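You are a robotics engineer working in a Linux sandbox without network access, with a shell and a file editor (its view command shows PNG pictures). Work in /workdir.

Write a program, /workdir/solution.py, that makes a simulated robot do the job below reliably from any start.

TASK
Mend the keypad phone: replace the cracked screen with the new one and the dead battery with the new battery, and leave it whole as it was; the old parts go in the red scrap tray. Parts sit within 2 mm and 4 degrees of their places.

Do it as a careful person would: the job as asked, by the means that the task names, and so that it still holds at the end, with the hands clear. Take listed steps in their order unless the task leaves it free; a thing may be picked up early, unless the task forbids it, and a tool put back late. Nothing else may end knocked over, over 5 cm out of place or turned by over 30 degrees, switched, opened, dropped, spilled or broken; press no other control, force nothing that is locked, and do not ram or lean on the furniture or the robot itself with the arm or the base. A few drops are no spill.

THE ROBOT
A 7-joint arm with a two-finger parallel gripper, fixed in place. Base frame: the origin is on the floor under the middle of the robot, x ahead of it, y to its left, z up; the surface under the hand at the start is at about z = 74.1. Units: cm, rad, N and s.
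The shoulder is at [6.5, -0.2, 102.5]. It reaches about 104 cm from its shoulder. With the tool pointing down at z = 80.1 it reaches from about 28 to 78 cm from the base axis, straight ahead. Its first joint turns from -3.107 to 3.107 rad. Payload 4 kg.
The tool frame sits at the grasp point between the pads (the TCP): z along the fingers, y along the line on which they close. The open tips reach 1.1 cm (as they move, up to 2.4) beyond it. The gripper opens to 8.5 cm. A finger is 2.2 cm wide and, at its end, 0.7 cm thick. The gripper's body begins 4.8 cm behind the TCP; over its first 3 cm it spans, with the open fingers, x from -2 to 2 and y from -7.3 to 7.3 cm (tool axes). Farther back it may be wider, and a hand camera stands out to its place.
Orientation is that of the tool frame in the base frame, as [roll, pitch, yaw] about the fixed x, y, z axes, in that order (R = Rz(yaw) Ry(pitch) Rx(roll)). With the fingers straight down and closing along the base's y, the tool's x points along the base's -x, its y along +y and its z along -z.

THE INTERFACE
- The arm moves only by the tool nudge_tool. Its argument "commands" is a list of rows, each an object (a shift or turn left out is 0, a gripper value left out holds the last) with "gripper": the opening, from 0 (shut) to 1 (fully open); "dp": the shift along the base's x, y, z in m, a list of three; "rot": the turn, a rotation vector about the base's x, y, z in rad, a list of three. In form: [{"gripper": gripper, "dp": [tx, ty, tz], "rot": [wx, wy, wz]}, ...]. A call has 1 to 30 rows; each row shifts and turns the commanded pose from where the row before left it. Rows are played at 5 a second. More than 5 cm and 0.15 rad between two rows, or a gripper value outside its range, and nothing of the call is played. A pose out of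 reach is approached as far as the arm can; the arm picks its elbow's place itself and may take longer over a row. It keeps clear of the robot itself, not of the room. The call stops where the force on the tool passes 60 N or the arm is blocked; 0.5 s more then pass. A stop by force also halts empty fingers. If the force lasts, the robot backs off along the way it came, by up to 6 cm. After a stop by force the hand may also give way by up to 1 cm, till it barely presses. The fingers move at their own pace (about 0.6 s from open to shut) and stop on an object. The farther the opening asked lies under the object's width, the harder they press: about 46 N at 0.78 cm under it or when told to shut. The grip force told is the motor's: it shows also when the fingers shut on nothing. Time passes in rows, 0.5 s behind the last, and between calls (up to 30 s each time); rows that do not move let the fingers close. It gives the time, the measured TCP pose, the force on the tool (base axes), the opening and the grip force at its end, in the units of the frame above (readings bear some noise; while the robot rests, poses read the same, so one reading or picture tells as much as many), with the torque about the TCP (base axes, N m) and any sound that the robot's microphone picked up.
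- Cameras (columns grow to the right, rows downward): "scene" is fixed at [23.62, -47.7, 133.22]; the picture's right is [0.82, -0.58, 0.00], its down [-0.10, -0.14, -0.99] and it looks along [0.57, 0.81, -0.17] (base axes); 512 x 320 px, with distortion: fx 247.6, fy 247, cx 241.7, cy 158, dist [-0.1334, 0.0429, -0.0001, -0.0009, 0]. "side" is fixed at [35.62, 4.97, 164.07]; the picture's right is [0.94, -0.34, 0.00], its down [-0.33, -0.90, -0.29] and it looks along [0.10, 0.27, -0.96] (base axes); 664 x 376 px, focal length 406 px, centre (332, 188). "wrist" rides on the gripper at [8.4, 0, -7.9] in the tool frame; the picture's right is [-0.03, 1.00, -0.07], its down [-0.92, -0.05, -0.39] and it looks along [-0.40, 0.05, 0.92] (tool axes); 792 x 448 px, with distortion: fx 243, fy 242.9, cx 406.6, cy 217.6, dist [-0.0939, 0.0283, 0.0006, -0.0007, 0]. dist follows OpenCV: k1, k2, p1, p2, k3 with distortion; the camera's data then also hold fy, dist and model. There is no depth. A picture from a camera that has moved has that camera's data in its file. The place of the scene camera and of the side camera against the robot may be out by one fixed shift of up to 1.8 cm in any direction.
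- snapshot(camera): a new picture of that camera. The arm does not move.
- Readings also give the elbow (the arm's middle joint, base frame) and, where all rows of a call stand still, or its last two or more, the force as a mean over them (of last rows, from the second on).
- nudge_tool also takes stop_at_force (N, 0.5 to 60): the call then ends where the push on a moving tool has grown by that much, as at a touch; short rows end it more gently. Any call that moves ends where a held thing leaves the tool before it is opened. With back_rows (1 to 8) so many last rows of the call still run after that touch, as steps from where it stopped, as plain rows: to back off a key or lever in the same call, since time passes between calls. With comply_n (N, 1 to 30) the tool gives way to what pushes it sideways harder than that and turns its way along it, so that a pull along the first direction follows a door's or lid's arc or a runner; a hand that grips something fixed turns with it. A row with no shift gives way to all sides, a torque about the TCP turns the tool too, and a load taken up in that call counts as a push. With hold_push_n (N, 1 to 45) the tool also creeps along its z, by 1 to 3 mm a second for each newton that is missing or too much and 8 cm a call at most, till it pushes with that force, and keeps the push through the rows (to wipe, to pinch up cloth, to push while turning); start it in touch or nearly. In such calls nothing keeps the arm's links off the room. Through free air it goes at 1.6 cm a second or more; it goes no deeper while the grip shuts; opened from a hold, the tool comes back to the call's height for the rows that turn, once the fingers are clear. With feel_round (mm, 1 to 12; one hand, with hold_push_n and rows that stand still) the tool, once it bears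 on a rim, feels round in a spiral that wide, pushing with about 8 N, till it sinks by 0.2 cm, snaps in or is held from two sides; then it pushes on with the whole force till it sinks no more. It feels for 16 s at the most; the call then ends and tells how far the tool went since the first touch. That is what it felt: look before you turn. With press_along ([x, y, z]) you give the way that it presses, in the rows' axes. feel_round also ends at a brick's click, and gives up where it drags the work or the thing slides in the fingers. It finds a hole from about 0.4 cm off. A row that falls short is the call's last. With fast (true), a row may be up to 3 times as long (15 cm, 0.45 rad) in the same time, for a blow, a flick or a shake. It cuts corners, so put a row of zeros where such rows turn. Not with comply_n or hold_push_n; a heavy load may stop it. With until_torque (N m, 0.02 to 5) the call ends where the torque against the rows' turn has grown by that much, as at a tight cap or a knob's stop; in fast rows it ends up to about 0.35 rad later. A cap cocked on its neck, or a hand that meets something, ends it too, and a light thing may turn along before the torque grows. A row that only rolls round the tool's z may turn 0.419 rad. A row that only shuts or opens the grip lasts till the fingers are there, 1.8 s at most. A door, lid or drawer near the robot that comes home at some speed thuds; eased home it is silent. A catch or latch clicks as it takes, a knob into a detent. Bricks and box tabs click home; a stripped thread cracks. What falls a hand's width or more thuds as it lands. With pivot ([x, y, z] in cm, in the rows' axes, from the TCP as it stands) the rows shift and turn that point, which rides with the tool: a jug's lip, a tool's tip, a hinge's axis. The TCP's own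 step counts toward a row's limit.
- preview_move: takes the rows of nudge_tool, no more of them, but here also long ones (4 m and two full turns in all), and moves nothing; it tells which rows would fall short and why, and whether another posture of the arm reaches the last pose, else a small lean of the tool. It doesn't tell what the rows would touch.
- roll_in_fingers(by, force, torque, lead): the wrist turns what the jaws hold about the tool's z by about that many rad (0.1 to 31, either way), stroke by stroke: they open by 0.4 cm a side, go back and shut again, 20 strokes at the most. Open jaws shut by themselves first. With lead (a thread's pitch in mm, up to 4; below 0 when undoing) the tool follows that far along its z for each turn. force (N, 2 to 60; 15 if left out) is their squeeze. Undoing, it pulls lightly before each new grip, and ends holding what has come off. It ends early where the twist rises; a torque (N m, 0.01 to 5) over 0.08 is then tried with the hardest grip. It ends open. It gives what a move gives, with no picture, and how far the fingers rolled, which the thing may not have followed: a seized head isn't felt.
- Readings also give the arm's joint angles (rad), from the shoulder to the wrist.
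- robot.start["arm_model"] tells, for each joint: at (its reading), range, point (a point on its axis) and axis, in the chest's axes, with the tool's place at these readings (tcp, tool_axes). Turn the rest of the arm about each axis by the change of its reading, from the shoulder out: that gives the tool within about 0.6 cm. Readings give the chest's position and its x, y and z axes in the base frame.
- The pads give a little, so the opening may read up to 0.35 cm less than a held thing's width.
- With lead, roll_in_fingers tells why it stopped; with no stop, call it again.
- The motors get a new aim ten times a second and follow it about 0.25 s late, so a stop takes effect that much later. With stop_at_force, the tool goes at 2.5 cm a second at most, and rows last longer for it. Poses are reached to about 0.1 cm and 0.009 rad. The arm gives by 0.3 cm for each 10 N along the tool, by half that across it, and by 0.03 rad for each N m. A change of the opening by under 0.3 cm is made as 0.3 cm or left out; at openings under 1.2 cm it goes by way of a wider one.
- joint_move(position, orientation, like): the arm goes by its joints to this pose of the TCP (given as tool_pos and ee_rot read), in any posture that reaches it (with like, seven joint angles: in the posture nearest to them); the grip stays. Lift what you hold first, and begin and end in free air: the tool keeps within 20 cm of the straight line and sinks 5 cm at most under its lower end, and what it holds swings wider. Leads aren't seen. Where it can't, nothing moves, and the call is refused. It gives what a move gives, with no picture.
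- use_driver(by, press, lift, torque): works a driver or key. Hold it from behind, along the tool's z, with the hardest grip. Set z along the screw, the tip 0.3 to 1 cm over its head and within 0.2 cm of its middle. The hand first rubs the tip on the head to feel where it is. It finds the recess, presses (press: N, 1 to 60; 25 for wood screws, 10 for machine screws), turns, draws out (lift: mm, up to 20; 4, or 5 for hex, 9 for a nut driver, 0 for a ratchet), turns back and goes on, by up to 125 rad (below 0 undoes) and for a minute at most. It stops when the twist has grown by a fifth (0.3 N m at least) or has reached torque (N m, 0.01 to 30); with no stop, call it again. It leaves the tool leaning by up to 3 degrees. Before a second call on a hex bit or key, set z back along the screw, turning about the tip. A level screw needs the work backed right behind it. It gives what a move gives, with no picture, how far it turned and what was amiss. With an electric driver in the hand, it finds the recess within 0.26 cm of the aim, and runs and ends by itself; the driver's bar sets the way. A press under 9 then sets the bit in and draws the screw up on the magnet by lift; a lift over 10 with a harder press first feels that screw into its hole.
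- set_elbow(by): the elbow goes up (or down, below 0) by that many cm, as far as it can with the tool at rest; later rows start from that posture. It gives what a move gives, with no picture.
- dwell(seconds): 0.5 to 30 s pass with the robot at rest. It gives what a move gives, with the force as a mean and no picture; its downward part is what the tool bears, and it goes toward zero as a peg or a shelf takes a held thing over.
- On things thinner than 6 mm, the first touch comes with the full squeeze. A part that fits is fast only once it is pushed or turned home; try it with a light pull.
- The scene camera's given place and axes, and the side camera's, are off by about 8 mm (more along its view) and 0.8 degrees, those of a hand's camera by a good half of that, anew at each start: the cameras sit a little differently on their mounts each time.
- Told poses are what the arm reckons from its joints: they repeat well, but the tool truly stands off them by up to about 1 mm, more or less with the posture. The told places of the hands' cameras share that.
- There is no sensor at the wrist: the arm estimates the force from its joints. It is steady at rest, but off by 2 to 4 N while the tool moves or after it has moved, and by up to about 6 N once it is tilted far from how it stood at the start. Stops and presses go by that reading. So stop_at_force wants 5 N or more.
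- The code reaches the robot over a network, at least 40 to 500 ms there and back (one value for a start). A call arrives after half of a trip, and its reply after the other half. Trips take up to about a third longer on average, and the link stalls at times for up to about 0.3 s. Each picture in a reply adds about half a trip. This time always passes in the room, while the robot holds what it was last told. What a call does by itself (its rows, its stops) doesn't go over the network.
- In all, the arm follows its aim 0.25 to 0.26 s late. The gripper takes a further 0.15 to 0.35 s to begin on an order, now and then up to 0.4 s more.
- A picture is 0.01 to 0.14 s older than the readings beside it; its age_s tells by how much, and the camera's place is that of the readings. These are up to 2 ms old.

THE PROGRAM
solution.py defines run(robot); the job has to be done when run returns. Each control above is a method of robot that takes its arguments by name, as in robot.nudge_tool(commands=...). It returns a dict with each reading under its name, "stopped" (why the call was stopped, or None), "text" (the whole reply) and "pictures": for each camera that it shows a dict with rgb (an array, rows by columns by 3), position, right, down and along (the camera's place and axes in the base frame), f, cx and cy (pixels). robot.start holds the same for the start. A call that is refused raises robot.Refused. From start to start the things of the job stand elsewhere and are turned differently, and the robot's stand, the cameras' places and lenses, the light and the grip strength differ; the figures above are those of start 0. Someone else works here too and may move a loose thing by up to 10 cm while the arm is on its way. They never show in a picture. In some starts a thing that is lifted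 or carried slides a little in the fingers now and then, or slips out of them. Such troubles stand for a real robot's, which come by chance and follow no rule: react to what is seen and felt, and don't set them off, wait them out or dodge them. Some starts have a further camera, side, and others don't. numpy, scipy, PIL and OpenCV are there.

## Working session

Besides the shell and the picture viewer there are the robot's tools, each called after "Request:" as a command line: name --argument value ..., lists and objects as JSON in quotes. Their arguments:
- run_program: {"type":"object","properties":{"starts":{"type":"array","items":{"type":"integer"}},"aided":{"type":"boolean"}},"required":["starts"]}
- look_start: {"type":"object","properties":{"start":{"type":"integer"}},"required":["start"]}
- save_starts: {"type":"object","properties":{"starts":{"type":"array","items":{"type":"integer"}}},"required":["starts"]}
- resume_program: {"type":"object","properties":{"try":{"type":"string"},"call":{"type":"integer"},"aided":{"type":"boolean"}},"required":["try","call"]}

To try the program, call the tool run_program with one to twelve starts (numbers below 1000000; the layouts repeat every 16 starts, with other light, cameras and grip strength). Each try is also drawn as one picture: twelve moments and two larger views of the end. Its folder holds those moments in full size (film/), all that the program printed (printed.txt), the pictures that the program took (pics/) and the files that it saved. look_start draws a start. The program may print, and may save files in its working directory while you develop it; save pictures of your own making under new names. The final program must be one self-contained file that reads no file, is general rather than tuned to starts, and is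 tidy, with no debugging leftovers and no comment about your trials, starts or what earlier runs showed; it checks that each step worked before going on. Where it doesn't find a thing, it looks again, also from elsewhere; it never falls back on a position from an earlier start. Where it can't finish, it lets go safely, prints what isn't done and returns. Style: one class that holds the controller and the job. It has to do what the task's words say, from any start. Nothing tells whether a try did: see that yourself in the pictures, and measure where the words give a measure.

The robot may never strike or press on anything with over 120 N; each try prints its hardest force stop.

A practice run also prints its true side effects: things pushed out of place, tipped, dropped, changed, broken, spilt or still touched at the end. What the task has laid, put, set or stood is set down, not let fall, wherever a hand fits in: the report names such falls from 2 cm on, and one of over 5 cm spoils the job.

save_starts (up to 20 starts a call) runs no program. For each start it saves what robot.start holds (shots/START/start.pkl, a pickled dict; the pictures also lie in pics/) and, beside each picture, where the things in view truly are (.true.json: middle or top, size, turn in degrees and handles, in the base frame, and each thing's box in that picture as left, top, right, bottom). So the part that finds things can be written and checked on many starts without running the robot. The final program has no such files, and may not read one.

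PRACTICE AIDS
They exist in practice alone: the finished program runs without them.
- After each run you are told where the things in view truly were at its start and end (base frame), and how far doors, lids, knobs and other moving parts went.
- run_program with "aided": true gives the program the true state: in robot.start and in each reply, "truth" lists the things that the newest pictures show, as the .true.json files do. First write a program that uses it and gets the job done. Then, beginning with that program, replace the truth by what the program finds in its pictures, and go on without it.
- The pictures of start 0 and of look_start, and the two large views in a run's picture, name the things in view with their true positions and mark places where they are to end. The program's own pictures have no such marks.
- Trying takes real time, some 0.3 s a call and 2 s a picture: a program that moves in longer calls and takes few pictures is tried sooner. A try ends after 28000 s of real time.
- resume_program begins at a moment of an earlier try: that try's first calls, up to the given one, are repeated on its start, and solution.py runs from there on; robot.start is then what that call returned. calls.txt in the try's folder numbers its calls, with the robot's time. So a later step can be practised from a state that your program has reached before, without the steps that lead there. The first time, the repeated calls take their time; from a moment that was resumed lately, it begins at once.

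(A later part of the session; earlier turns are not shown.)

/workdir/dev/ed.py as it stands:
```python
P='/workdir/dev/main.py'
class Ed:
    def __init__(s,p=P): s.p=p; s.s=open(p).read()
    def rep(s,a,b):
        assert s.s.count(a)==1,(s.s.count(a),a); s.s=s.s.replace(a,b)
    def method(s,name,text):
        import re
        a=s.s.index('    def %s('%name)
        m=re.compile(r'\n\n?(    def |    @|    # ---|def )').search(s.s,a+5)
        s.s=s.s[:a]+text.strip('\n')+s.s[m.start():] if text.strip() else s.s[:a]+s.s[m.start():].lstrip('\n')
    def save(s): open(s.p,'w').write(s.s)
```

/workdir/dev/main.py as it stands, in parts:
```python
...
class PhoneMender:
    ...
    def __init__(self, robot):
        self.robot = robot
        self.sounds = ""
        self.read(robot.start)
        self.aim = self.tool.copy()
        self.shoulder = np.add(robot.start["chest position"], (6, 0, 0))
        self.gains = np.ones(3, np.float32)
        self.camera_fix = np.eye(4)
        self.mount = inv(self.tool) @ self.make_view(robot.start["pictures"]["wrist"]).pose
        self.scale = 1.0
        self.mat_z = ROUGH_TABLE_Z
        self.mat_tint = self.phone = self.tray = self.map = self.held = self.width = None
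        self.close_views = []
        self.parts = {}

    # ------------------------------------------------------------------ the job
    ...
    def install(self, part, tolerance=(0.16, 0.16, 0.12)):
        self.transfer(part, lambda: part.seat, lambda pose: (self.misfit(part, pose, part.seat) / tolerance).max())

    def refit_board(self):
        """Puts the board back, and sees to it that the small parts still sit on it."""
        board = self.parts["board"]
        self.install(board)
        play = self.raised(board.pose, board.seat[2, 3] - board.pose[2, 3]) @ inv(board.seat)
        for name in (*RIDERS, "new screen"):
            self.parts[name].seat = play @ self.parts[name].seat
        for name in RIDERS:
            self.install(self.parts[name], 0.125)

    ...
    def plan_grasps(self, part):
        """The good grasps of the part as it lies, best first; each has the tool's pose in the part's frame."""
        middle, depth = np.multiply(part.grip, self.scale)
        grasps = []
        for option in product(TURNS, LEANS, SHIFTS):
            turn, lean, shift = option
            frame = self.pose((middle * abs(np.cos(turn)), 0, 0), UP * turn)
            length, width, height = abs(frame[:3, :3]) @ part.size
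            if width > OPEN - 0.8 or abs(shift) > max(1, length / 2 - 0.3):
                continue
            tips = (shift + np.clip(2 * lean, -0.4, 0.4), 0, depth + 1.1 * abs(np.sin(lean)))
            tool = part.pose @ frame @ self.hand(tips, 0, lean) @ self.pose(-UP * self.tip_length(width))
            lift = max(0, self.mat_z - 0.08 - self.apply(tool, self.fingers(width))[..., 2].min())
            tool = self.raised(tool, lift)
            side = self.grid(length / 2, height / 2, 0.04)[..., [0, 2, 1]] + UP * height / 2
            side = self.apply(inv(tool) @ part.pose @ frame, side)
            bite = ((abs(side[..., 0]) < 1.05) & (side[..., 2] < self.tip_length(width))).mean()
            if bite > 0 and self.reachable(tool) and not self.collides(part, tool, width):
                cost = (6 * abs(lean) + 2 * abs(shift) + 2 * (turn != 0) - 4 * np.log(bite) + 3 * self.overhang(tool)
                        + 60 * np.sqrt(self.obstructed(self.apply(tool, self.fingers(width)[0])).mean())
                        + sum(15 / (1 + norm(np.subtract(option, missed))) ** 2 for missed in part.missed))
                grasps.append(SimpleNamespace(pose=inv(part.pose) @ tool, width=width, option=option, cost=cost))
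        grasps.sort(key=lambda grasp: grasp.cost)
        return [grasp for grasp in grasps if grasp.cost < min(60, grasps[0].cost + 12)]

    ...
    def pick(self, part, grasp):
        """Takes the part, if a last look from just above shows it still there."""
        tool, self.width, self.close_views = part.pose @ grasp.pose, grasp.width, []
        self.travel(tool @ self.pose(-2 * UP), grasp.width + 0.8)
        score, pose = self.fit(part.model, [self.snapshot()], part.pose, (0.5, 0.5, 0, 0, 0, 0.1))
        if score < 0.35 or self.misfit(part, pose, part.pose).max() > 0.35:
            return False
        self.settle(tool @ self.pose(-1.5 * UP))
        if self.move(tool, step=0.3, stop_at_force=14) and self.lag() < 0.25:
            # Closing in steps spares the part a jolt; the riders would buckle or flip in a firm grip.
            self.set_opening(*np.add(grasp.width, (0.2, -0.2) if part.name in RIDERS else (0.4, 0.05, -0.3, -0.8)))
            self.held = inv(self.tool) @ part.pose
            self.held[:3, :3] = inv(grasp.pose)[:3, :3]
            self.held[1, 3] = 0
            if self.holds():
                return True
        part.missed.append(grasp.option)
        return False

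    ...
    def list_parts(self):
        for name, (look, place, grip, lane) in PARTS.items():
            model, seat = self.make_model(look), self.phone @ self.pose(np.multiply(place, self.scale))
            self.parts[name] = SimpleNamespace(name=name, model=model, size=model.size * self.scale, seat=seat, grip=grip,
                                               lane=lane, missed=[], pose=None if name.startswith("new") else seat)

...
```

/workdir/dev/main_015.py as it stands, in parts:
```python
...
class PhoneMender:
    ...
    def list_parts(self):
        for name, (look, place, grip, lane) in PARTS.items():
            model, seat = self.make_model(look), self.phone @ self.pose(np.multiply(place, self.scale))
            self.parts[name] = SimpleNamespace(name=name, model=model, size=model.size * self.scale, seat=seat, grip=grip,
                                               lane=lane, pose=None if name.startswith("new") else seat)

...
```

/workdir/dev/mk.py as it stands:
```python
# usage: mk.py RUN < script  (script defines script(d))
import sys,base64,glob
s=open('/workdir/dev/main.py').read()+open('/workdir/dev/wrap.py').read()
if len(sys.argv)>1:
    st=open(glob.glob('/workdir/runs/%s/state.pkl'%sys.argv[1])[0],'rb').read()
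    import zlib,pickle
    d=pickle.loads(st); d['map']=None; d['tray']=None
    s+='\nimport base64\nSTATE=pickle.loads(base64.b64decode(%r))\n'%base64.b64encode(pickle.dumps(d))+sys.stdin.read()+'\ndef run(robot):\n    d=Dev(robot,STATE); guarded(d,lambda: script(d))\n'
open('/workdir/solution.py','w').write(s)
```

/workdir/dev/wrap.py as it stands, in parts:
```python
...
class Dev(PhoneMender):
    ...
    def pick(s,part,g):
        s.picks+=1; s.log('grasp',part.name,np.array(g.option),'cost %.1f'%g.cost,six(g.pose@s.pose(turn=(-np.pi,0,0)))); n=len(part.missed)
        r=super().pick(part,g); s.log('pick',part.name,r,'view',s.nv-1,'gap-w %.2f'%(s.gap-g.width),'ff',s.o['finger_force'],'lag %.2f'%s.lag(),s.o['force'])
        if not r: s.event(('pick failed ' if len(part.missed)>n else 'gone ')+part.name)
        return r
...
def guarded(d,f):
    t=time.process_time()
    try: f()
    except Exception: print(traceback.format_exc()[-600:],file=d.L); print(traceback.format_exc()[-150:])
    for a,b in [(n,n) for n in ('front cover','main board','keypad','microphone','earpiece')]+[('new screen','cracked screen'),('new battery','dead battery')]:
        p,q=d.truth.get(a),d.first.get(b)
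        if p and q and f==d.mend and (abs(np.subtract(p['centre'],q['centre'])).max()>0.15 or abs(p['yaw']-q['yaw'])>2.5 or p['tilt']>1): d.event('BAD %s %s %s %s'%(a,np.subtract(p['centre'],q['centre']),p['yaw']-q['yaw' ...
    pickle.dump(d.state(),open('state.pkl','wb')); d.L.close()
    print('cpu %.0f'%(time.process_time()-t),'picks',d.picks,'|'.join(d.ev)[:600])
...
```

```bash
cd /workdir/runs && grep -n -E "earpiece|inspect board|inspect keypad|microphone" 034_start121/log.txt; echo; grep -n -E "new screen" 034_start112/log.txt; echo; grep -n -E "cracked|DROP|heard" 034_start114/log.txt; echo; grep -n -E "new battery|DROP|heard" 034_start118/log.txt; echo; grep -h -E "grasp (board|cover)" 034*/log.txt | cut -c1-70; rm -rf 034*/pics
```

```text
17: 174  190 inspect board True views [33, 34, 35] first 0.78 best 0.78 seat [-0.022 -0.013 -0.014  0.     0.    -0.002] h 4.21 moved [-0.02 -0.01 -0.01] true [ 0.    0.04 -0.12] 0
23: 213  230 inspect board True views [38, 39, 40] first 0.78 best 0.78 out [  9.006 -19.79   -2.485   0.      0.     -1.01 ] h 1.74 moved [-0.02  0.01  0.1 ] true [-0.06  0.01 -0.09] 0
38: 326  360 inspect board True views [62, 63, 64] first 0.78 best 0.78 out [  9.007 -19.787  -2.49    0.      0.     -1.01 ] h 1.74 moved [-0.    0.   -0.01] true [-0.06  0.02 -0.1 ] 0
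45: 365  403 inspect board True views [67, 68, 69] first 0.78 best 0.78 seat [ 0.013  0.032 -0.021  0.     0.    -0.001] h 4.21 moved [ 0.02  0.02 -0.07] true [-0.   -0.01 -0.13] 0
46: 365  403 inspect keypad True views [67, 68, 69] first 0.87 best 0.87 seat [-0.011  0.072  0.012  0.     0.    -0.   ] h 4.39 moved [-0.01  0.07  0.01] true [-0.03 -0.02 -0.2 ] 0
47: 374  410 inspect microphone True views [70, 71, 72] first 0.96 best 0.96 seat [0.029 0.02  0.087 0.    0.    0.012] h 4.47 moved [0.03 0.02 0.09] true [-0.02 -0.03  0.09] 0
48: 383  417 inspect earpiece True views [73, 74, 75] first 0.85 best 0.85 seat [0.025 0.02  0.141 0.    0.    0.007] h 4.52 moved [0.03 0.02 0.14] true [ 0.03 -0.01  0.1 ] 0
49: 383  417 grasp earpiece [0 0 0] cost 1.0 [-0.    0.    2.57  0.   -0.    0.  ]
50: 396  430 pick earpiece False view 76 gap-w -0.19 ff 0.1 lag 0.14 [-1.8, 0.7, 3.0]
51: 396  430 EVENT pick failed earpiece
52: 411  444 inspect earpiece True views [77, 78, 79] first 0.85 best 0.85 seat [-0.06  -0.032  0.042  0.     0.    -0.008] h 4.42 moved [-0.08 -0.06 -0.09] true [ 0.01 -0.01  0.  ] 0

49: 408  436 inspect new screen True views [80, 81, 82] first 0.97 best 0.97 out [ -6.611 -14.635  -3.663  -0.076  -0.318  -0.406] h 0.74 moved [-0.1   0.01  0.33] true [-0.02  0.01 -0.02] 17
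50: 408  436 grasp new screen [ 0.  -0.1  0. ] cost 5.6 [ 0.03  0.    2.46 -0.    0.1  -0.  ]
52: 421  449 pick new screen False view 83 gap-w -0.80 ff 0.1 lag 0.00 [-0.5, 0.9, 0.8]
53: 421  449 EVENT pick failed new screen
54: 436  461 inspect new screen True views [84, 85, 86] first 0.00 best 0.95 out [ -7.732 -16.708  -3.708  -0.066  -0.306  -0.427] h 0.69 moved [-0.21 -2.4  -0.  ] true [-0.01  0.06 -0.06] 17
55: 436  461 grasp new screen [ 0.  -0.1  1.5] cost 11.2 [ 1.53 -0.    2.46 -0.    0.1  -0.  ]
56: 449  480 pick new screen True view 87 gap-w -0.02 ff 69.6 lag 0.08 [0.9, 0.2, -0.6]
57: 449  480 carry new screen to [2.22 0.02 0.98 0.   0.   0.01]
58: 454  486 held new screen view 88 first 0.84 [-0.04  0.   -0.    0.   -0.   -0.  ] best 0.84 [-0.04  0.   -0.    0.   -0.   -0.  ]
60: 457  490 insert new screen
61: 470  501 inspect new screen True views [89, 90, 91] first 0.94 best 0.94 seat [ 0.032  0.019 -0.029  0.     0.     0.001] h 4.37 moved [ 0.01 -0.01 -0.08] true [-0.05  0.01 -0.07] 0

7:  70   84 heard pop [0.0, -0.7, -0.5]
10: 102  113 inspect cracked screen True views [17, 18, 19] first 0.92 best 0.92 seat [-0.012 -0.02   0.023  0.     0.     0.001] h 4.54 moved [-0.01 -0.02  0.02] true [ 0.03  0.03 -0.02] 0
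11: 117  128 grasp cracked screen [0 0 0] cost 4.0 [-0.    0.    2.31 -0.   -0.   -0.  ]
12: 129  142 pick cracked screen True view 25 gap-w -0.01 ff 29.7 lag 0.04 [0.7, 1.5, -0.1]
13: 129  142 carry cracked screen to [-9.73 26.22 -3.04  0.    0.    0.17]
14: 132  146 EVENT DROP@132
16: 132  146 EVENT carry failed cracked screen
17: 146  158 inspect cracked screen True views [26, 27, 28] first 0.00 best 0.95 out [-4.895 14.906 -2.643  0.     0.     0.058] h 1.88 moved [ 1.21 -2.22 -3.06] true [-0.01 -0.04 -0.09] 0
18: 152  167 grasp cracked screen [0 0 0] cost 4.0 [ 0.    0.    2.31  0.    0.   -0.  ]
19: 161  178 pick cracked screen True view 31 gap-w -0.01 ff 30.0 lag 0.00 [1.1, -0.1, -1.4]
20: 161  178 carry cracked screen to [-10.84  32.46  -3.04   0.     0.     0.17]
21: 170  190 set_down cracked screen [ 0.01  0.04  0.07  0.   -0.   -0.  ] [-0.2, 0.2, 4.9]
22: 184  205 inspect cracked screen True views [32, 33, 34] first 0.97 best 0.97 out [-13.3    32.53   -4.083   0.      0.      0.161] h 0.44 moved [-0.01  0.03 -0.03] true [ 0.06  0.02 -0.13] 0
73: 533  572 heard snap [-0.2, -2.9, 4.9]
74: 545  584 inspect cracked screen True views [102, 103, 104] first 0.98 best 0.98 out [-13.293  32.537  -4.106   0.      0.      0.162] h 0.41 moved [ 0.01  0.01 -0.02] true [ 0.06  0.03 -0.15] 0

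7:  71   81 heard pop [0.3, -1.1, -2.3]
30: 279  297 inspect new battery True views [54, 55, 56] first 0.95 best 0.95 out [-12.083 -28.541  -3.417   0.      0.     -0.661] h 0.00 moved [-0.07 -0.07 -0.41] true [-0.1   0.02 -0.15] 0
31: 279  297 grasp new battery [0 0 0] cost 4.4 [ 0.    0.    2.46  0.   -0.    0.  ]
32: 292  311 pick new battery True view 57 gap-w -0.02 ff 75.7 lag 0.03 [1.4, 0.6, -0.6]
33: 292  311 carry new battery to [-0.77 -0.    0.    0.    0.    0.  ]
34: 294  318 EVENT DROP@294
36: 294  318 EVENT carry failed new battery
37: 308  332 inspect new battery True views [58, 59, 60] first 0.04 best 0.95 out [ 2.54  -7.338 -3.094  0.181  0.024  0.246] h 0.32 moved [ 2.54 -0.41 -4.34] true [-0.09  0.01 -0.14] 10
38: 320  349 grasp new battery [-1.57  0.5  -0.8 ] cost 19.9 [-0.    1.39  2.46 -0.39 -0.39 -1.54]
39: 332  362 pick new battery True view 65 gap-w -0.02 ff 74.9 lag -0.03 [1.5, -0.2, -0.6]
40: 332  362 carry new battery to [  1.   -22.    -3.42   0.     0.    -0.  ]
41: 340  373 set_down new battery [ 0.03 -0.1   0.16 -0.01  0.    0.  ] [0.3, -0.7, 2.9]
42: 354  386 inspect new battery True views [66, 67, 68] first 0.96 best 0.96 out [  1.718 -22.007  -3.417   0.      0.      0.002] h 0.00 moved [-0.08  0.1  -0.16] true [-0.09  0.04 -0.15] 0
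43: 354  386 grasp new battery [0 0 0] cost 4.4 [ 0.   -0.    2.46  0.   -0.   -0.  ]
44: 367  401 pick new battery True view 69 gap-w -0.02 ff 75.2 lag 0.01 [1.1, 0.6, -1.5]
45: 367  401 carry new battery to [-0.77 -0.    0.    0.    0.    0.  ]
46: 372  408 held new battery view 70 first 0.89 [-0.08  0.06  0.    0.    0.01 -0.  ] best 0.89 [-0.08  0.06  0.    0.    0.01 -0.  ]
48: 374  411 insert new battery
49: 388  423 inspect new battery True views [71, 72, 73] first 0.93 best 0.93 seat [-0.032  0.037 -0.014  0.     0.     0.   ] h 3.40 moved [-0.02  0.02  0.01] true [-0.12 -0.03 -0.15] 0
79: 585  627 heard snap [-4.8, -5.9, 16.0]

  53   66 grasp cover [0 0 0] cost 7.7 [0.   0.   2.28 0.   0.   0.  ]
 171  183 grasp board [0 0 0] cost 6.8 [1.87 0.   1.49 0.   0.   0.  ]
 330  348 grasp board [0 0 0] cost 6.8 [ 1.87  0.    1.49  0.   -0.   
 479  507 grasp cover [0 0 0] cost 7.7 [0.   0.   2.28 0.   0.   0.  ]
  57   66 grasp cover [0.  0.1 0. ] cost 8.7 [-0.    0.    2.36 -0.   
 172  177 grasp board [0.  0.4 0. ] cost 9.3 [ 1.46  0.    1.72 -0.   
 325  336 grasp board [0.  0.4 0. ] cost 9.3 [ 1.46  0.    1.72 -0.   
 457  473 grasp cover [0.  0.1 0. ] cost 8.7 [-0.   -0.    2.36 -0.   
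  56   69 grasp cover [0 0 0] cost 8.1 [-0.    0.    2.17  0.    0.   
 205  224 grasp board [0 0 0] cost 7.2 [ 2.05  0.    1.34  0.   -0.   
 359  388 grasp board [0 0 0] cost 7.2 [ 2.05  0.    1.34 -0.   -0.   
 479  520 grasp cover [0 0 0] cost 8.1 [-0.    0.    2.17 -0.    0.   
  56   67 grasp cover [0 0 0] cost 7.6 [-0.   -0.    2.31  0.    0.   
 173  185 grasp board [0 0 0] cost 6.7 [1.8  0.   1.54 0.   0.   0.  ]
 329  356 grasp board [0 0 0] cost 6.7 [ 1.8   0.    1.54 -0.    0.   
 451  485 grasp cover [0 0 0] cost 7.6 [ 0.   -0.    2.31  0.   -0.   
  56   72 grasp cover [0 0 0] cost 7.6 [ 0.   -0.    2.31  0.    0.   
 170  196 grasp board [0 0 0] cost 6.7 [ 1.79  0.    1.55  0.   -0.   
 321  385 grasp board [0 0 0] cost 6.7 [ 1.79  0.    1.55  0.   -0.   
 452  535 grasp cover [0 0 0] cost 7.6 [ 0.    0.    2.31 -0.    0.   
  52   84 grasp cover [0 0 0] cost 8.1 [ 0.   -0.    2.17  0.   -0.   
 171  263 grasp board [0 0 0] cost 7.2 [ 2.06  0.    1.33  0.    0.   
 321  490 grasp board [0.  0.1 0. ] cost 7.8 [ 2.05  0.    1.43  0.   
 445  683 grasp cover [0 0 0] cost 8.1 [ 0.   -0.    2.17  0.    0.   
  57   66 grasp cover [0 0 0] cost 7.7 [ 0.    0.    2.27 -0.    0.   
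 175  179 grasp board [0 0 0] cost 6.9 [ 1.88 -0.    1.48  0.    0.   
 397  430 grasp board [0 0 0] cost 6.9 [1.88 0.   1.48 0.   0.   0.  ]
 532  575 grasp cover [0 0 0] cost 7.7 [ 0.    0.    2.27  0.    0.   
  53   64 grasp cover [0 0 0] cost 7.8 [ 0.    0.    2.28  0.   -0.   
 173  176 grasp board [0 0 0] cost 6.8 [1.85 0.   1.5  0.   0.   0.  ]
 329  339 grasp board [0 0 0] cost 6.8 [ 1.85  0.    1.5  -0.    0.   
 450  466 grasp cover [0 0 0] cost 7.8 [-0.   -0.    2.28  0.   -0.   
  56   67 grasp cover [0 0 0] cost 8.0 [-0.  -0.   2.2  0.  -0.  -0. ]
 175  197 grasp board [0 0 0] cost 7.2 [ 2.01  0.    1.37  0.    0.   
 335  371 grasp board [0 0 0] cost 7.2 [ 2.01  0.    1.37 -0.   -0.   
 456  503 grasp cover [0 0 0] cost 8.0 [ 0.   0.   2.2  0.  -0.  -0. ]
  56   69 grasp cover [0 0 0] cost 7.7 [-0.    0.    2.29  0.    0.   
 174  190 grasp board [0 0 0] cost 6.8 [ 1.84 -0.    1.51  0.    0.   
 326  360 grasp board [0 0 0] cost 6.8 [ 1.84  0.    1.51  0.    0.   
 480  535 grasp cover [0 0 0] cost 7.7 [0.   0.   2.29 0.   0.   0.  ]
  55   65 grasp cover [0.  0.1 0. ] cost 9.0 [ 0.01  0.    2.26 -0.   
 174  191 grasp board [0.  0.4 0. ] cost 9.5 [ 1.67  0.    1.58  0.   
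 333  360 grasp board [0.  0.4 0. ] cost 9.5 [ 1.67  0.    1.58  0.   
 458  496 grasp cover [0.  0.1 0. ] cost 9.0 [ 0.01  0.    2.26 -0.   
  56   65 grasp cover [0 0 0] cost 7.7 [ 0.    0.    2.29  0.   -0.   
 174  176 grasp board [0 0 0] cost 6.8 [ 1.84 -0.    1.51 -0.    0.   
 333  345 grasp board [0 0 0] cost 6.8 [ 1.84 -0.    1.51  0.   -0.   
 457  477 grasp cover [0 0 0] cost 7.7 [ 0.    0.    2.29  0.   -0.   
```

View /workdir/runs/034_start122/film.png

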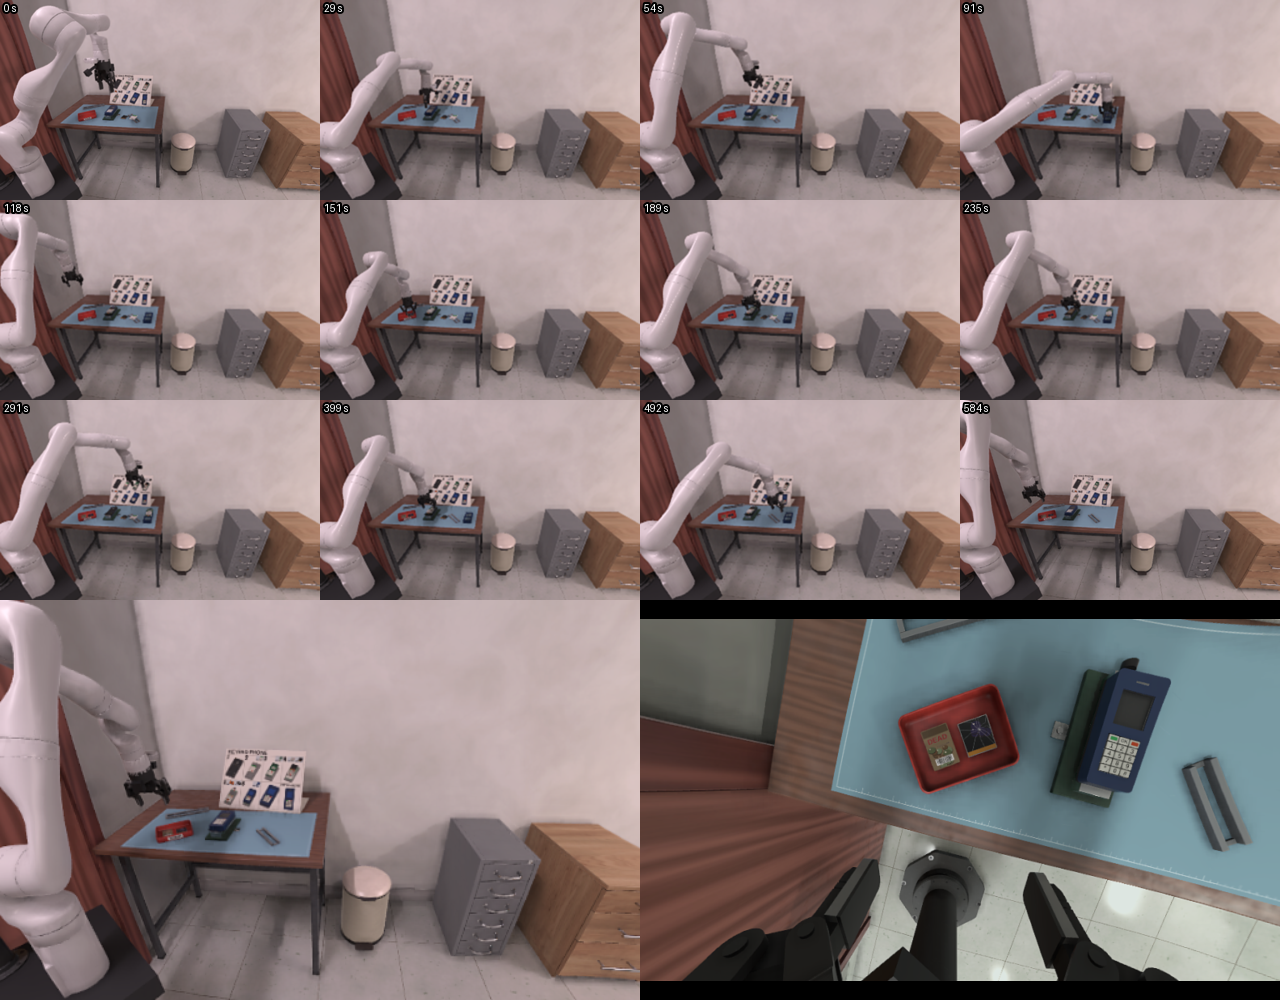

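```bash
cd /workdir/dev && python - <<'E'
from ed import Ed
e=Ed()
e.rep('self.install(self.parts[name], 0.125)','self.install(self.parts[name], (0.125, 0.125, 0.22))')
e.rep('''sum(15 / (1 + norm(np.subtract(option, missed))) ** 2 for missed in part.missed))''','''sum(15 / (1 + norm(tool - missed)) ** 2 for missed in self.missed_grasps))''')
e.rep('''        part.missed.append(grasp.option)
''','''        self.missed_grasps.append(tool)
''')
e.rep('''lane=lane, missed=[], pose''','''lane=lane, pose''')
e.rep('''        self.close_views = []
        self.parts = {}
''','''        self.close_views, self.missed_grasps = [], []
        self.parts = {}
''')
e.save()
w=Ed('/workdir/dev/wrap.py')
w.s=w.s.replace('len(part.missed)','len(s.missed_grasps)')
w.rep("if p and q and f==d.mend and (","if p and q and f==d.mend and (a!='front cover' or p['n']>=d.nv-8) and (")
w.save()
E
python mk.py
```

```text
(no output)
```

Request:
run_program --starts '[124,125,126,127,128,129,130,131,132,133,134,135]' --aided true

```text
start 124: the program ran to its end; ended at 703 s after 537 calls; force stops 0; side effects: none; picture: runs/035_start124/film.png
truly, at the start (base frame, cm): new battery middle [63.9, 46.6, 74.7], turned -52.0 degrees; new screen middle [59.0, 52.9, 74.5], turned -52.0 degrees; keypad middle [41.9, 49.5, 78.1], turned -31.0 degrees; front cover middle [43.3, 51.9, 77.5], turned -31.0 degrees; cracked screen middle [44.5, 53.9, 77.9], turned -31.0 degrees; scrap tray top [17.6, 59.6, 73.6], turned -31.0 degrees; red scrap tray middle [17.6, 59.6, 74.5], turned -31.0 degrees
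truly, at the end (base frame, cm): new battery middle [42.9, 51.3, 77.0], turned -31.0 degrees; new screen middle [44.5, 54.0, 77.9], turned -30.0 degrees; keypad middle [41.8, 49.6, 78.1], turned -31.0 degrees; front cover middle [43.3, 51.9, 77.5], turned -31.0 degrees; cracked screen middle [20.0, 58.2, 73.9], turned -31.0 degrees; dead battery middle [15.3, 61.3, 74.1], turned -31.0 degrees; scrap tray top [17.6, 59.6, 73.6], turned -31.0 degrees; red scrap tray middle [17.6, 59.6, 74.5], turned -31.0 degrees; parts rest middle [29.5, 67.9, 73.8], turned -30.0 degrees
The phone is mended and the old parts are in the scrap tray.
cpu 46 picks 8

start 125: the program ran to its end; ended at 745 s after 522 calls; force stops 0; side effects: none; picture: runs/035_start125/film.png
truly, at the start (base frame, cm): 
truly, at the end (base frame, cm): 
The phone is mended and the old parts are in the scrap tray.
cpu 45 picks 8 BAD microphone [-12.4   6.6   2.5] 1.0 0|BAD new screen [  8.4 -25.4  -4.5] -10.0 0|BAD new battery [ 13.3 -12.9   3. ] -28.0 0

start 126: the program ran to its end; ended at 696 s after 580 calls; force stops 0; side effects: none; picture: runs/035_start126/film.png
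truly, at the start (base frame, cm): new battery middle [63.6, 24.0, 74.0], turned -10.0 degrees; new screen middle [55.7, 24.6, 74.4], turned -6.0 degrees; keypad middle [39.2, 41.6, 78.4], turned -46.0 degrees; front cover middle [41.1, 43.4, 77.8], turned -46.0 degrees; cracked screen middle [42.6, 44.9, 78.1], turned -46.0 degrees; scrap tray top [20.0, 63.7, 74.0], turned -55.0 degrees; red scrap tray middle [20.0, 63.7, 74.9], turned -55.0 degrees; parts rest middle [41.8, 63.0, 74.1], turned -75.0 degrees
truly, at the end (base frame, cm): new battery middle [40.6, 42.8, 77.3], turned -46.0 degrees; new screen middle [42.6, 44.9, 78.1], turned -46.0 degrees; keypad middle [39.2, 41.6, 78.4], turned -46.0 degrees; front cover middle [41.1, 43.4, 77.8], turned -46.0 degrees; cracked screen middle [18.4, 66.2, 74.2], turned -55.0 degrees; dead battery middle [21.6, 61.5, 74.4], turned -55.0 degrees; scrap tray top [20.0, 63.7, 74.0], turned -55.0 degrees; red scrap tray middle [20.0, 63.7, 74.9], turned -55.0 degrees; parts rest middle [41.8, 63.0, 74.1], turned -75.0 degrees
The phone is mended and the old parts are in the scrap tray.
cpu 46 picks 8 pecks new battery 8

start 127: the program ran to its end; ended at 694 s after 575 calls; force stops 0; side effects: none; picture: runs/035_start127/film.png
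truly, at the start (base frame, cm): new battery middle [78.0, 15.3, 74.1], turned -25.0 degrees; new screen middle [71.5, 18.5, 73.3], turned -26.0 degrees; keypad middle [50.0, 29.3, 77.9], turned -53.0 degrees; front cover middle [52.2, 31.0, 77.3], turned -53.0 degrees; cracked screen middle [54.0, 32.3, 77.7], turned -53.0 degrees; scrap tray top [38.7, 40.4, 73.4], turned -1.0 degrees
truly, at the end (base frame, cm): 
The phone is mended and the old parts are in the scrap tray.
cpu 47 picks 9

start 128: the program ran to its end; ended at 768 s after 532 calls; force stops 0; side effects: none; picture: runs/035_start128/film.png
truly, at the start (base frame, cm): new battery middle [53.8, 16.5, 75.3], turned -67.0 degrees; new screen middle [50.8, 23.7, 75.0], turned -68.0 degrees; keypad middle [41.6, 35.1, 78.9], turned -44.0 degrees; front cover middle [43.4, 37.0, 78.4], turned -44.0 degrees; cracked screen middle [44.9, 38.6, 78.7], turned -44.0 degrees; scrap tray top [26.5, 48.9, 74.5], turned 3.0 degrees; red scrap tray middle [26.5, 48.9, 75.3], turned 3.0 degrees; parts rest middle [36.6, 59.0, 74.6], turned -40.0 degrees
truly, at the end (base frame, cm): new battery middle [42.9, 36.5, 77.9], turned -44.0 degrees; new screen middle [45.0, 38.7, 78.7], turned -44.0 degrees; keypad middle [41.6, 35.2, 78.9], turned -45.0 degrees; front cover middle [43.4, 37.0, 78.4], turned -44.0 degrees; cracked screen middle [29.4, 49.2, 74.7], turned 3.0 degrees; dead battery middle [23.7, 48.8, 74.9], turned 2.0 degrees; scrap tray top [26.5, 48.9, 74.5], turned 3.0 degrees; red scrap tray middle [26.5, 48.9, 75.3], turned 3.0 degrees; parts rest middle [36.6, 59.0, 74.6], turned -40.0 degrees; spares rest middle [54.9, 21.1, 74.6], turned -69.0 degrees;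 leaflet middle [66.0, 50.9, 87.7], turned -49.0 degrees
The phone is mended and the old parts are in the scrap tray.
cpu 65 picks 8

start 129: the program ran to its end; ended at 630 s after 612 calls; force stops 0; side effects: none; picture: runs/035_start129/film.png
truly, at the start (base frame, cm): new battery middle [61.7, 34.1, 75.1], turned -27.0 degrees; new screen middle [55.0, 37.4, 75.0], turned -25.0 degrees; keypad middle [51.6, 47.4, 79.0], turned -49.0 degrees; front cover middle [53.6, 49.2, 78.4], turned -49.0 degrees; cracked screen middle [55.3, 50.6, 78.8], turned -49.0 degrees; scrap tray top [38.7, 58.0, 74.5], turned -78.0 degrees; red scrap tray middle [38.7, 58.0, 75.4], turned -78.0 degrees
truly, at the end (base frame, cm): new battery middle [53.0, 48.6, 77.9], turned -48.0 degrees; new screen middle [55.3, 50.6, 78.8], turned -48.0 degrees; keypad middle [51.6, 47.4, 79.0], turned -48.0 degrees; front cover middle [53.6, 49.2, 78.4], turned -48.0 degrees; cracked screen middle [39.4, 55.3, 74.8], turned 12.0 degrees; dead battery middle [38.1, 61.0, 74.9], turned 12.0 degrees; scrap tray top [38.7, 58.0, 74.5], turned -78.0 degrees; red scrap tray middle [38.7, 58.0, 75.4], turned -78.0 degrees; parts rest middle [51.7, 71.3, 74.6], turned -24.0 degrees; spares rest middle [59.2, 30.4, 74.7], turned -52.0 degrees
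The phone is mended and the old parts are in the scrap tray.
cpu 49 picks 9 pecks new battery 8|pick failed new screen

start 130: the program ran to its end; ended at 716 s after 540 calls; force stops 0; side effects: none; picture: runs/035_start130/film.png
truly, at the start (base frame, cm): new battery middle [65.1, 41.0, 74.1], turned -55.0 degrees; new screen middle [61.0, 47.1, 74.8], turned -56.0 degrees; keypad middle [42.3, 51.3, 78.7], turned -44.0 degrees; front cover middle [44.3, 53.4, 78.1], turned -44.0 degrees; cracked screen middle [46.0, 55.1, 78.4], turned -44.0 degrees; scrap tray top [16.1, 66.2, 74.1], turned -34.0 degrees
truly, at the end (base frame, cm): new battery middle [43.8, 52.8, 77.5], turned -44.0 degrees; new screen middle [46.1, 55.2, 78.4], turned -44.0 degrees; keypad middle [42.3, 51.3, 78.7], turned -44.0 degrees; front cover middle [44.3, 53.4, 78.1], turned -44.0 degrees; cracked screen middle [13.4, 68.1, 74.4], turned -35.0 degrees; dead battery middle [18.7, 64.6, 74.5], turned -34.0 degrees; scrap tray top [16.1, 66.2, 74.1], turned -34.0 degrees; red scrap tray middle [16.1, 66.2, 75.0], turned -34.0 degrees; parts rest middle [33.6, 73.1, 74.2], turned -26.0 degrees
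The phone is mended and the old parts are in the scrap tray.
cpu 45 picks 8

start 131: the program ran to its end; ended at 610 s after 536 calls; force stops 0; side effects: none; picture: runs/035_start131/film.png
truly, at the start (base frame, cm): new battery middle [74.6, 19.9, 74.5], turned -57.0 degrees; new screen middle [70.3, 26.6, 73.3], turned -58.0 degrees; keypad middle [50.2, 41.2, 77.9], turned -54.0 degrees; front cover middle [52.2, 42.8, 77.3], turned -54.0 degrees; cracked screen middle [53.9, 44.0, 77.7], turned -54.0 degrees; scrap tray top [27.9, 60.9, 73.5], turned -51.0 degrees
truly, at the end (base frame, cm): new battery middle [51.6, 42.3, 76.9], turned -53.0 degrees; new screen middle [53.9, 44.1, 77.7], turned -54.0 degrees; keypad middle [50.2, 41.3, 77.9], turned -54.0 degrees; front cover middle [52.2, 42.8, 77.3], turned -54.0 degrees; cracked screen middle [29.8, 58.7, 73.7], turned -52.0 degrees; dead battery middle [25.9, 63.6, 73.9], turned -51.0 degrees; scrap tray top [27.9, 60.9, 73.5], turned -51.0 degrees; red scrap tray middle [27.9, 60.9, 74.4], turned -51.0 degrees; parts rest middle [51.4, 61.9, 73.7], turned -62.0 degrees
The phone is mended and the old parts are in the scrap tray.
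cpu 47 picks 8

start 132: the program ran to its end; ended at 749 s after 602 calls; force stops 1, the hardest at 60 N; side effects: none; picture: runs/035_start132/film.png
truly, at the start (base frame, cm): new battery middle [62.1, 7.0, 75.4], turned -56.0 degrees; new screen middle [57.9, 13.2, 76.1], turned -58.0 degrees; keypad middle [45.9, 28.4, 79.7], turned -56.0 degrees; front cover middle [48.0, 29.8, 79.2], turned -56.0 degrees; cracked screen middle [49.8, 31.0, 79.5], turned -56.0 degrees; scrap tray top [25.6, 45.4, 75.4], turned -71.0 degrees; spares rest middle [60.5, 14.3, 75.5], turned -109.0 degrees
truly, at the end (base frame, cm): new battery middle [47.4, 29.5, 78.7], turned -56.0 degrees; new screen middle [49.8, 30.9, 79.5], turned -56.0 degrees; keypad middle [45.9, 28.4, 79.7], turned -57.0 degrees; front cover middle [48.0, 29.8, 79.2], turned -56.0 degrees; cracked screen middle [24.8, 48.1, 75.6], turned 18.0 degrees; dead battery middle [26.5, 42.7, 75.7], turned 18.0 degrees; scrap tray top [25.6, 45.4, 75.4], turned -71.0 degrees; red scrap tray middle [25.6, 45.4, 76.1], turned -71.0 degrees; parts rest middle [41.2, 48.5, 77.0], turned -82.0 degrees
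The phone is mended and the old parts are in the scrap tray.
cpu 57 picks 9 drag earpiece|stop@460 in row 4: the force on the tool pa|pick failed new screen|BAD earpiece [0. 0. 0.] -3.0 0

start 133: the program ran to its end; ended at 783 s after 552 calls; force stops 0; side effects: none; picture: runs/035_start133/film.png
truly, at the start (base frame, cm): new battery middle [62.3, 20.6, 75.3], turned -35.0 degrees; new screen middle [55.8, 25.1, 74.3], turned -34.0 degrees; keypad middle [42.7, 39.7, 79.0], turned -45.0 degrees; front cover middle [44.8, 41.7, 78.4], turned -45.0 degrees; cracked screen middle [46.5, 43.5, 78.8], turned -45.0 degrees; scrap tray top [27.8, 54.6, 74.5], turned -61.0 degrees; red scrap tray middle [27.8, 54.6, 75.4], turned -61.0 degrees; parts rest middle [36.5, 63.8, 74.6], turned -43.0 degrees
truly, at the end (base frame, cm): new battery middle [44.1, 41.1, 77.9], turned -45.0 degrees; new screen middle [46.4, 43.4, 78.8], turned -45.0 degrees; keypad middle [42.7, 39.7, 79.0], turned -45.0 degrees; front cover middle [44.8, 41.7, 78.4], turned -45.0 degrees; cracked screen middle [26.4, 57.3, 74.7], turned -61.0 degrees; dead battery middle [29.3, 52.1, 74.9], turned -61.0 degrees; scrap tray top [27.8, 54.6, 74.5], turned -61.0 degrees; red scrap tray middle [27.8, 54.6, 75.4], turned -61.0 degrees; parts rest middle [36.5, 63.8, 74.6], turned -43.0 degrees; leaflet middle [59.0, 62.5, 86.9], turned -49.0 degrees
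The phone is mended and the old parts are in the scrap tray.
cpu 58 picks 8 pecks new battery 3

start 134: the program ran to its end; ended at 523 s after 521 calls; force stops 0; side effects: none; picture: runs/035_start134/film.png
truly, at the start (base frame, cm): new battery middle [57.6, 13.3, 75.3], turned -86.0 degrees; new screen middle [56.9, 21.3, 76.1], turned -86.0 degrees; keypad middle [45.9, 41.3, 79.7], turned -48.0 degrees; front cover middle [47.8, 43.1, 79.2], turned -48.0 degrees; cracked screen middle [49.5, 44.6, 79.5], turned -48.0 degrees; scrap tray top [32.5, 51.7, 75.3], turned -25.0 degrees; spares rest middle [59.2, 19.0, 75.4], turned -34.0 degrees
truly, at the end (base frame, cm): new battery middle [47.3, 42.6, 78.7], turned -48.0 degrees; new screen middle [49.4, 44.6, 79.5], turned -48.0 degrees; keypad middle [45.8, 41.3, 79.7], turned -48.0 degrees; front cover middle [47.8, 43.1, 79.2], turned -48.0 degrees; cracked screen middle [35.1, 50.5, 75.5], turned -25.0 degrees; dead battery middle [29.9, 53.0, 75.7], turned -25.0 degrees; scrap tray top [32.5, 51.7, 75.3], turned -25.0 degrees; red scrap tray middle [32.5, 51.7, 76.2], turned -25.0 degrees; parts rest middle [42.5, 63.9, 75.4], turned -48.0 degrees; spares rest middle [59.2, 19.0, 75.4], turned -34.0 degrees; leaflet middle [71.8, 57.6, 88.0], turned -35.0 degrees
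The phone is mended and the old parts are in the scrap tray.
cpu 47 picks 8

start 135: the program ran to its end; ended at 597 s after 538 calls; force stops 0; side effects: none; picture: runs/035_start135/film.png
truly, at the start (base frame, cm): new battery middle [64.5, 14.7, 73.6], turned -60.0 degrees; new screen middle [60.7, 21.5, 73.4], turned -60.0 degrees; keypad middle [51.5, 39.4, 78.0], turned -48.0 degrees; front cover middle [53.4, 41.2, 77.5], turned -48.0 degrees; cracked screen middle [55.0, 42.7, 77.8], turned -48.0 degrees; scrap tray top [33.5, 60.7, 73.6], turned -47.0 degrees; red scrap tray middle [33.5, 60.7, 74.5], turned -47.0 degrees; parts rest middle [44.4, 66.2, 73.7], turned -55.0 degrees
truly, at the end (base frame, cm): new battery middle [52.8, 40.7, 77.0], turned -48.0 degrees; new screen middle [55.0, 42.7, 77.8], turned -47.0 degrees; keypad middle [51.5, 39.4, 78.0], turned -47.0 degrees; front cover middle [53.4, 41.2, 77.5], turned -47.0 degrees; cracked screen middle [35.5, 58.6, 73.8], turned -48.0 degrees; dead battery middle [31.6, 62.8, 74.0], turned -48.0 degrees; scrap tray top [33.5, 60.7, 73.6], turned -47.0 degrees; red scrap tray middle [33.5, 60.7, 74.5], turned -47.0 degrees; parts rest middle [44.4, 66.2, 73.7], turned -55.0 degrees; leaflet middle [68.3, 63.8, 86.0], turned -45.0 degrees
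The phone is mended and the old parts are in the scrap tray.
cpu 54 picks 8
```

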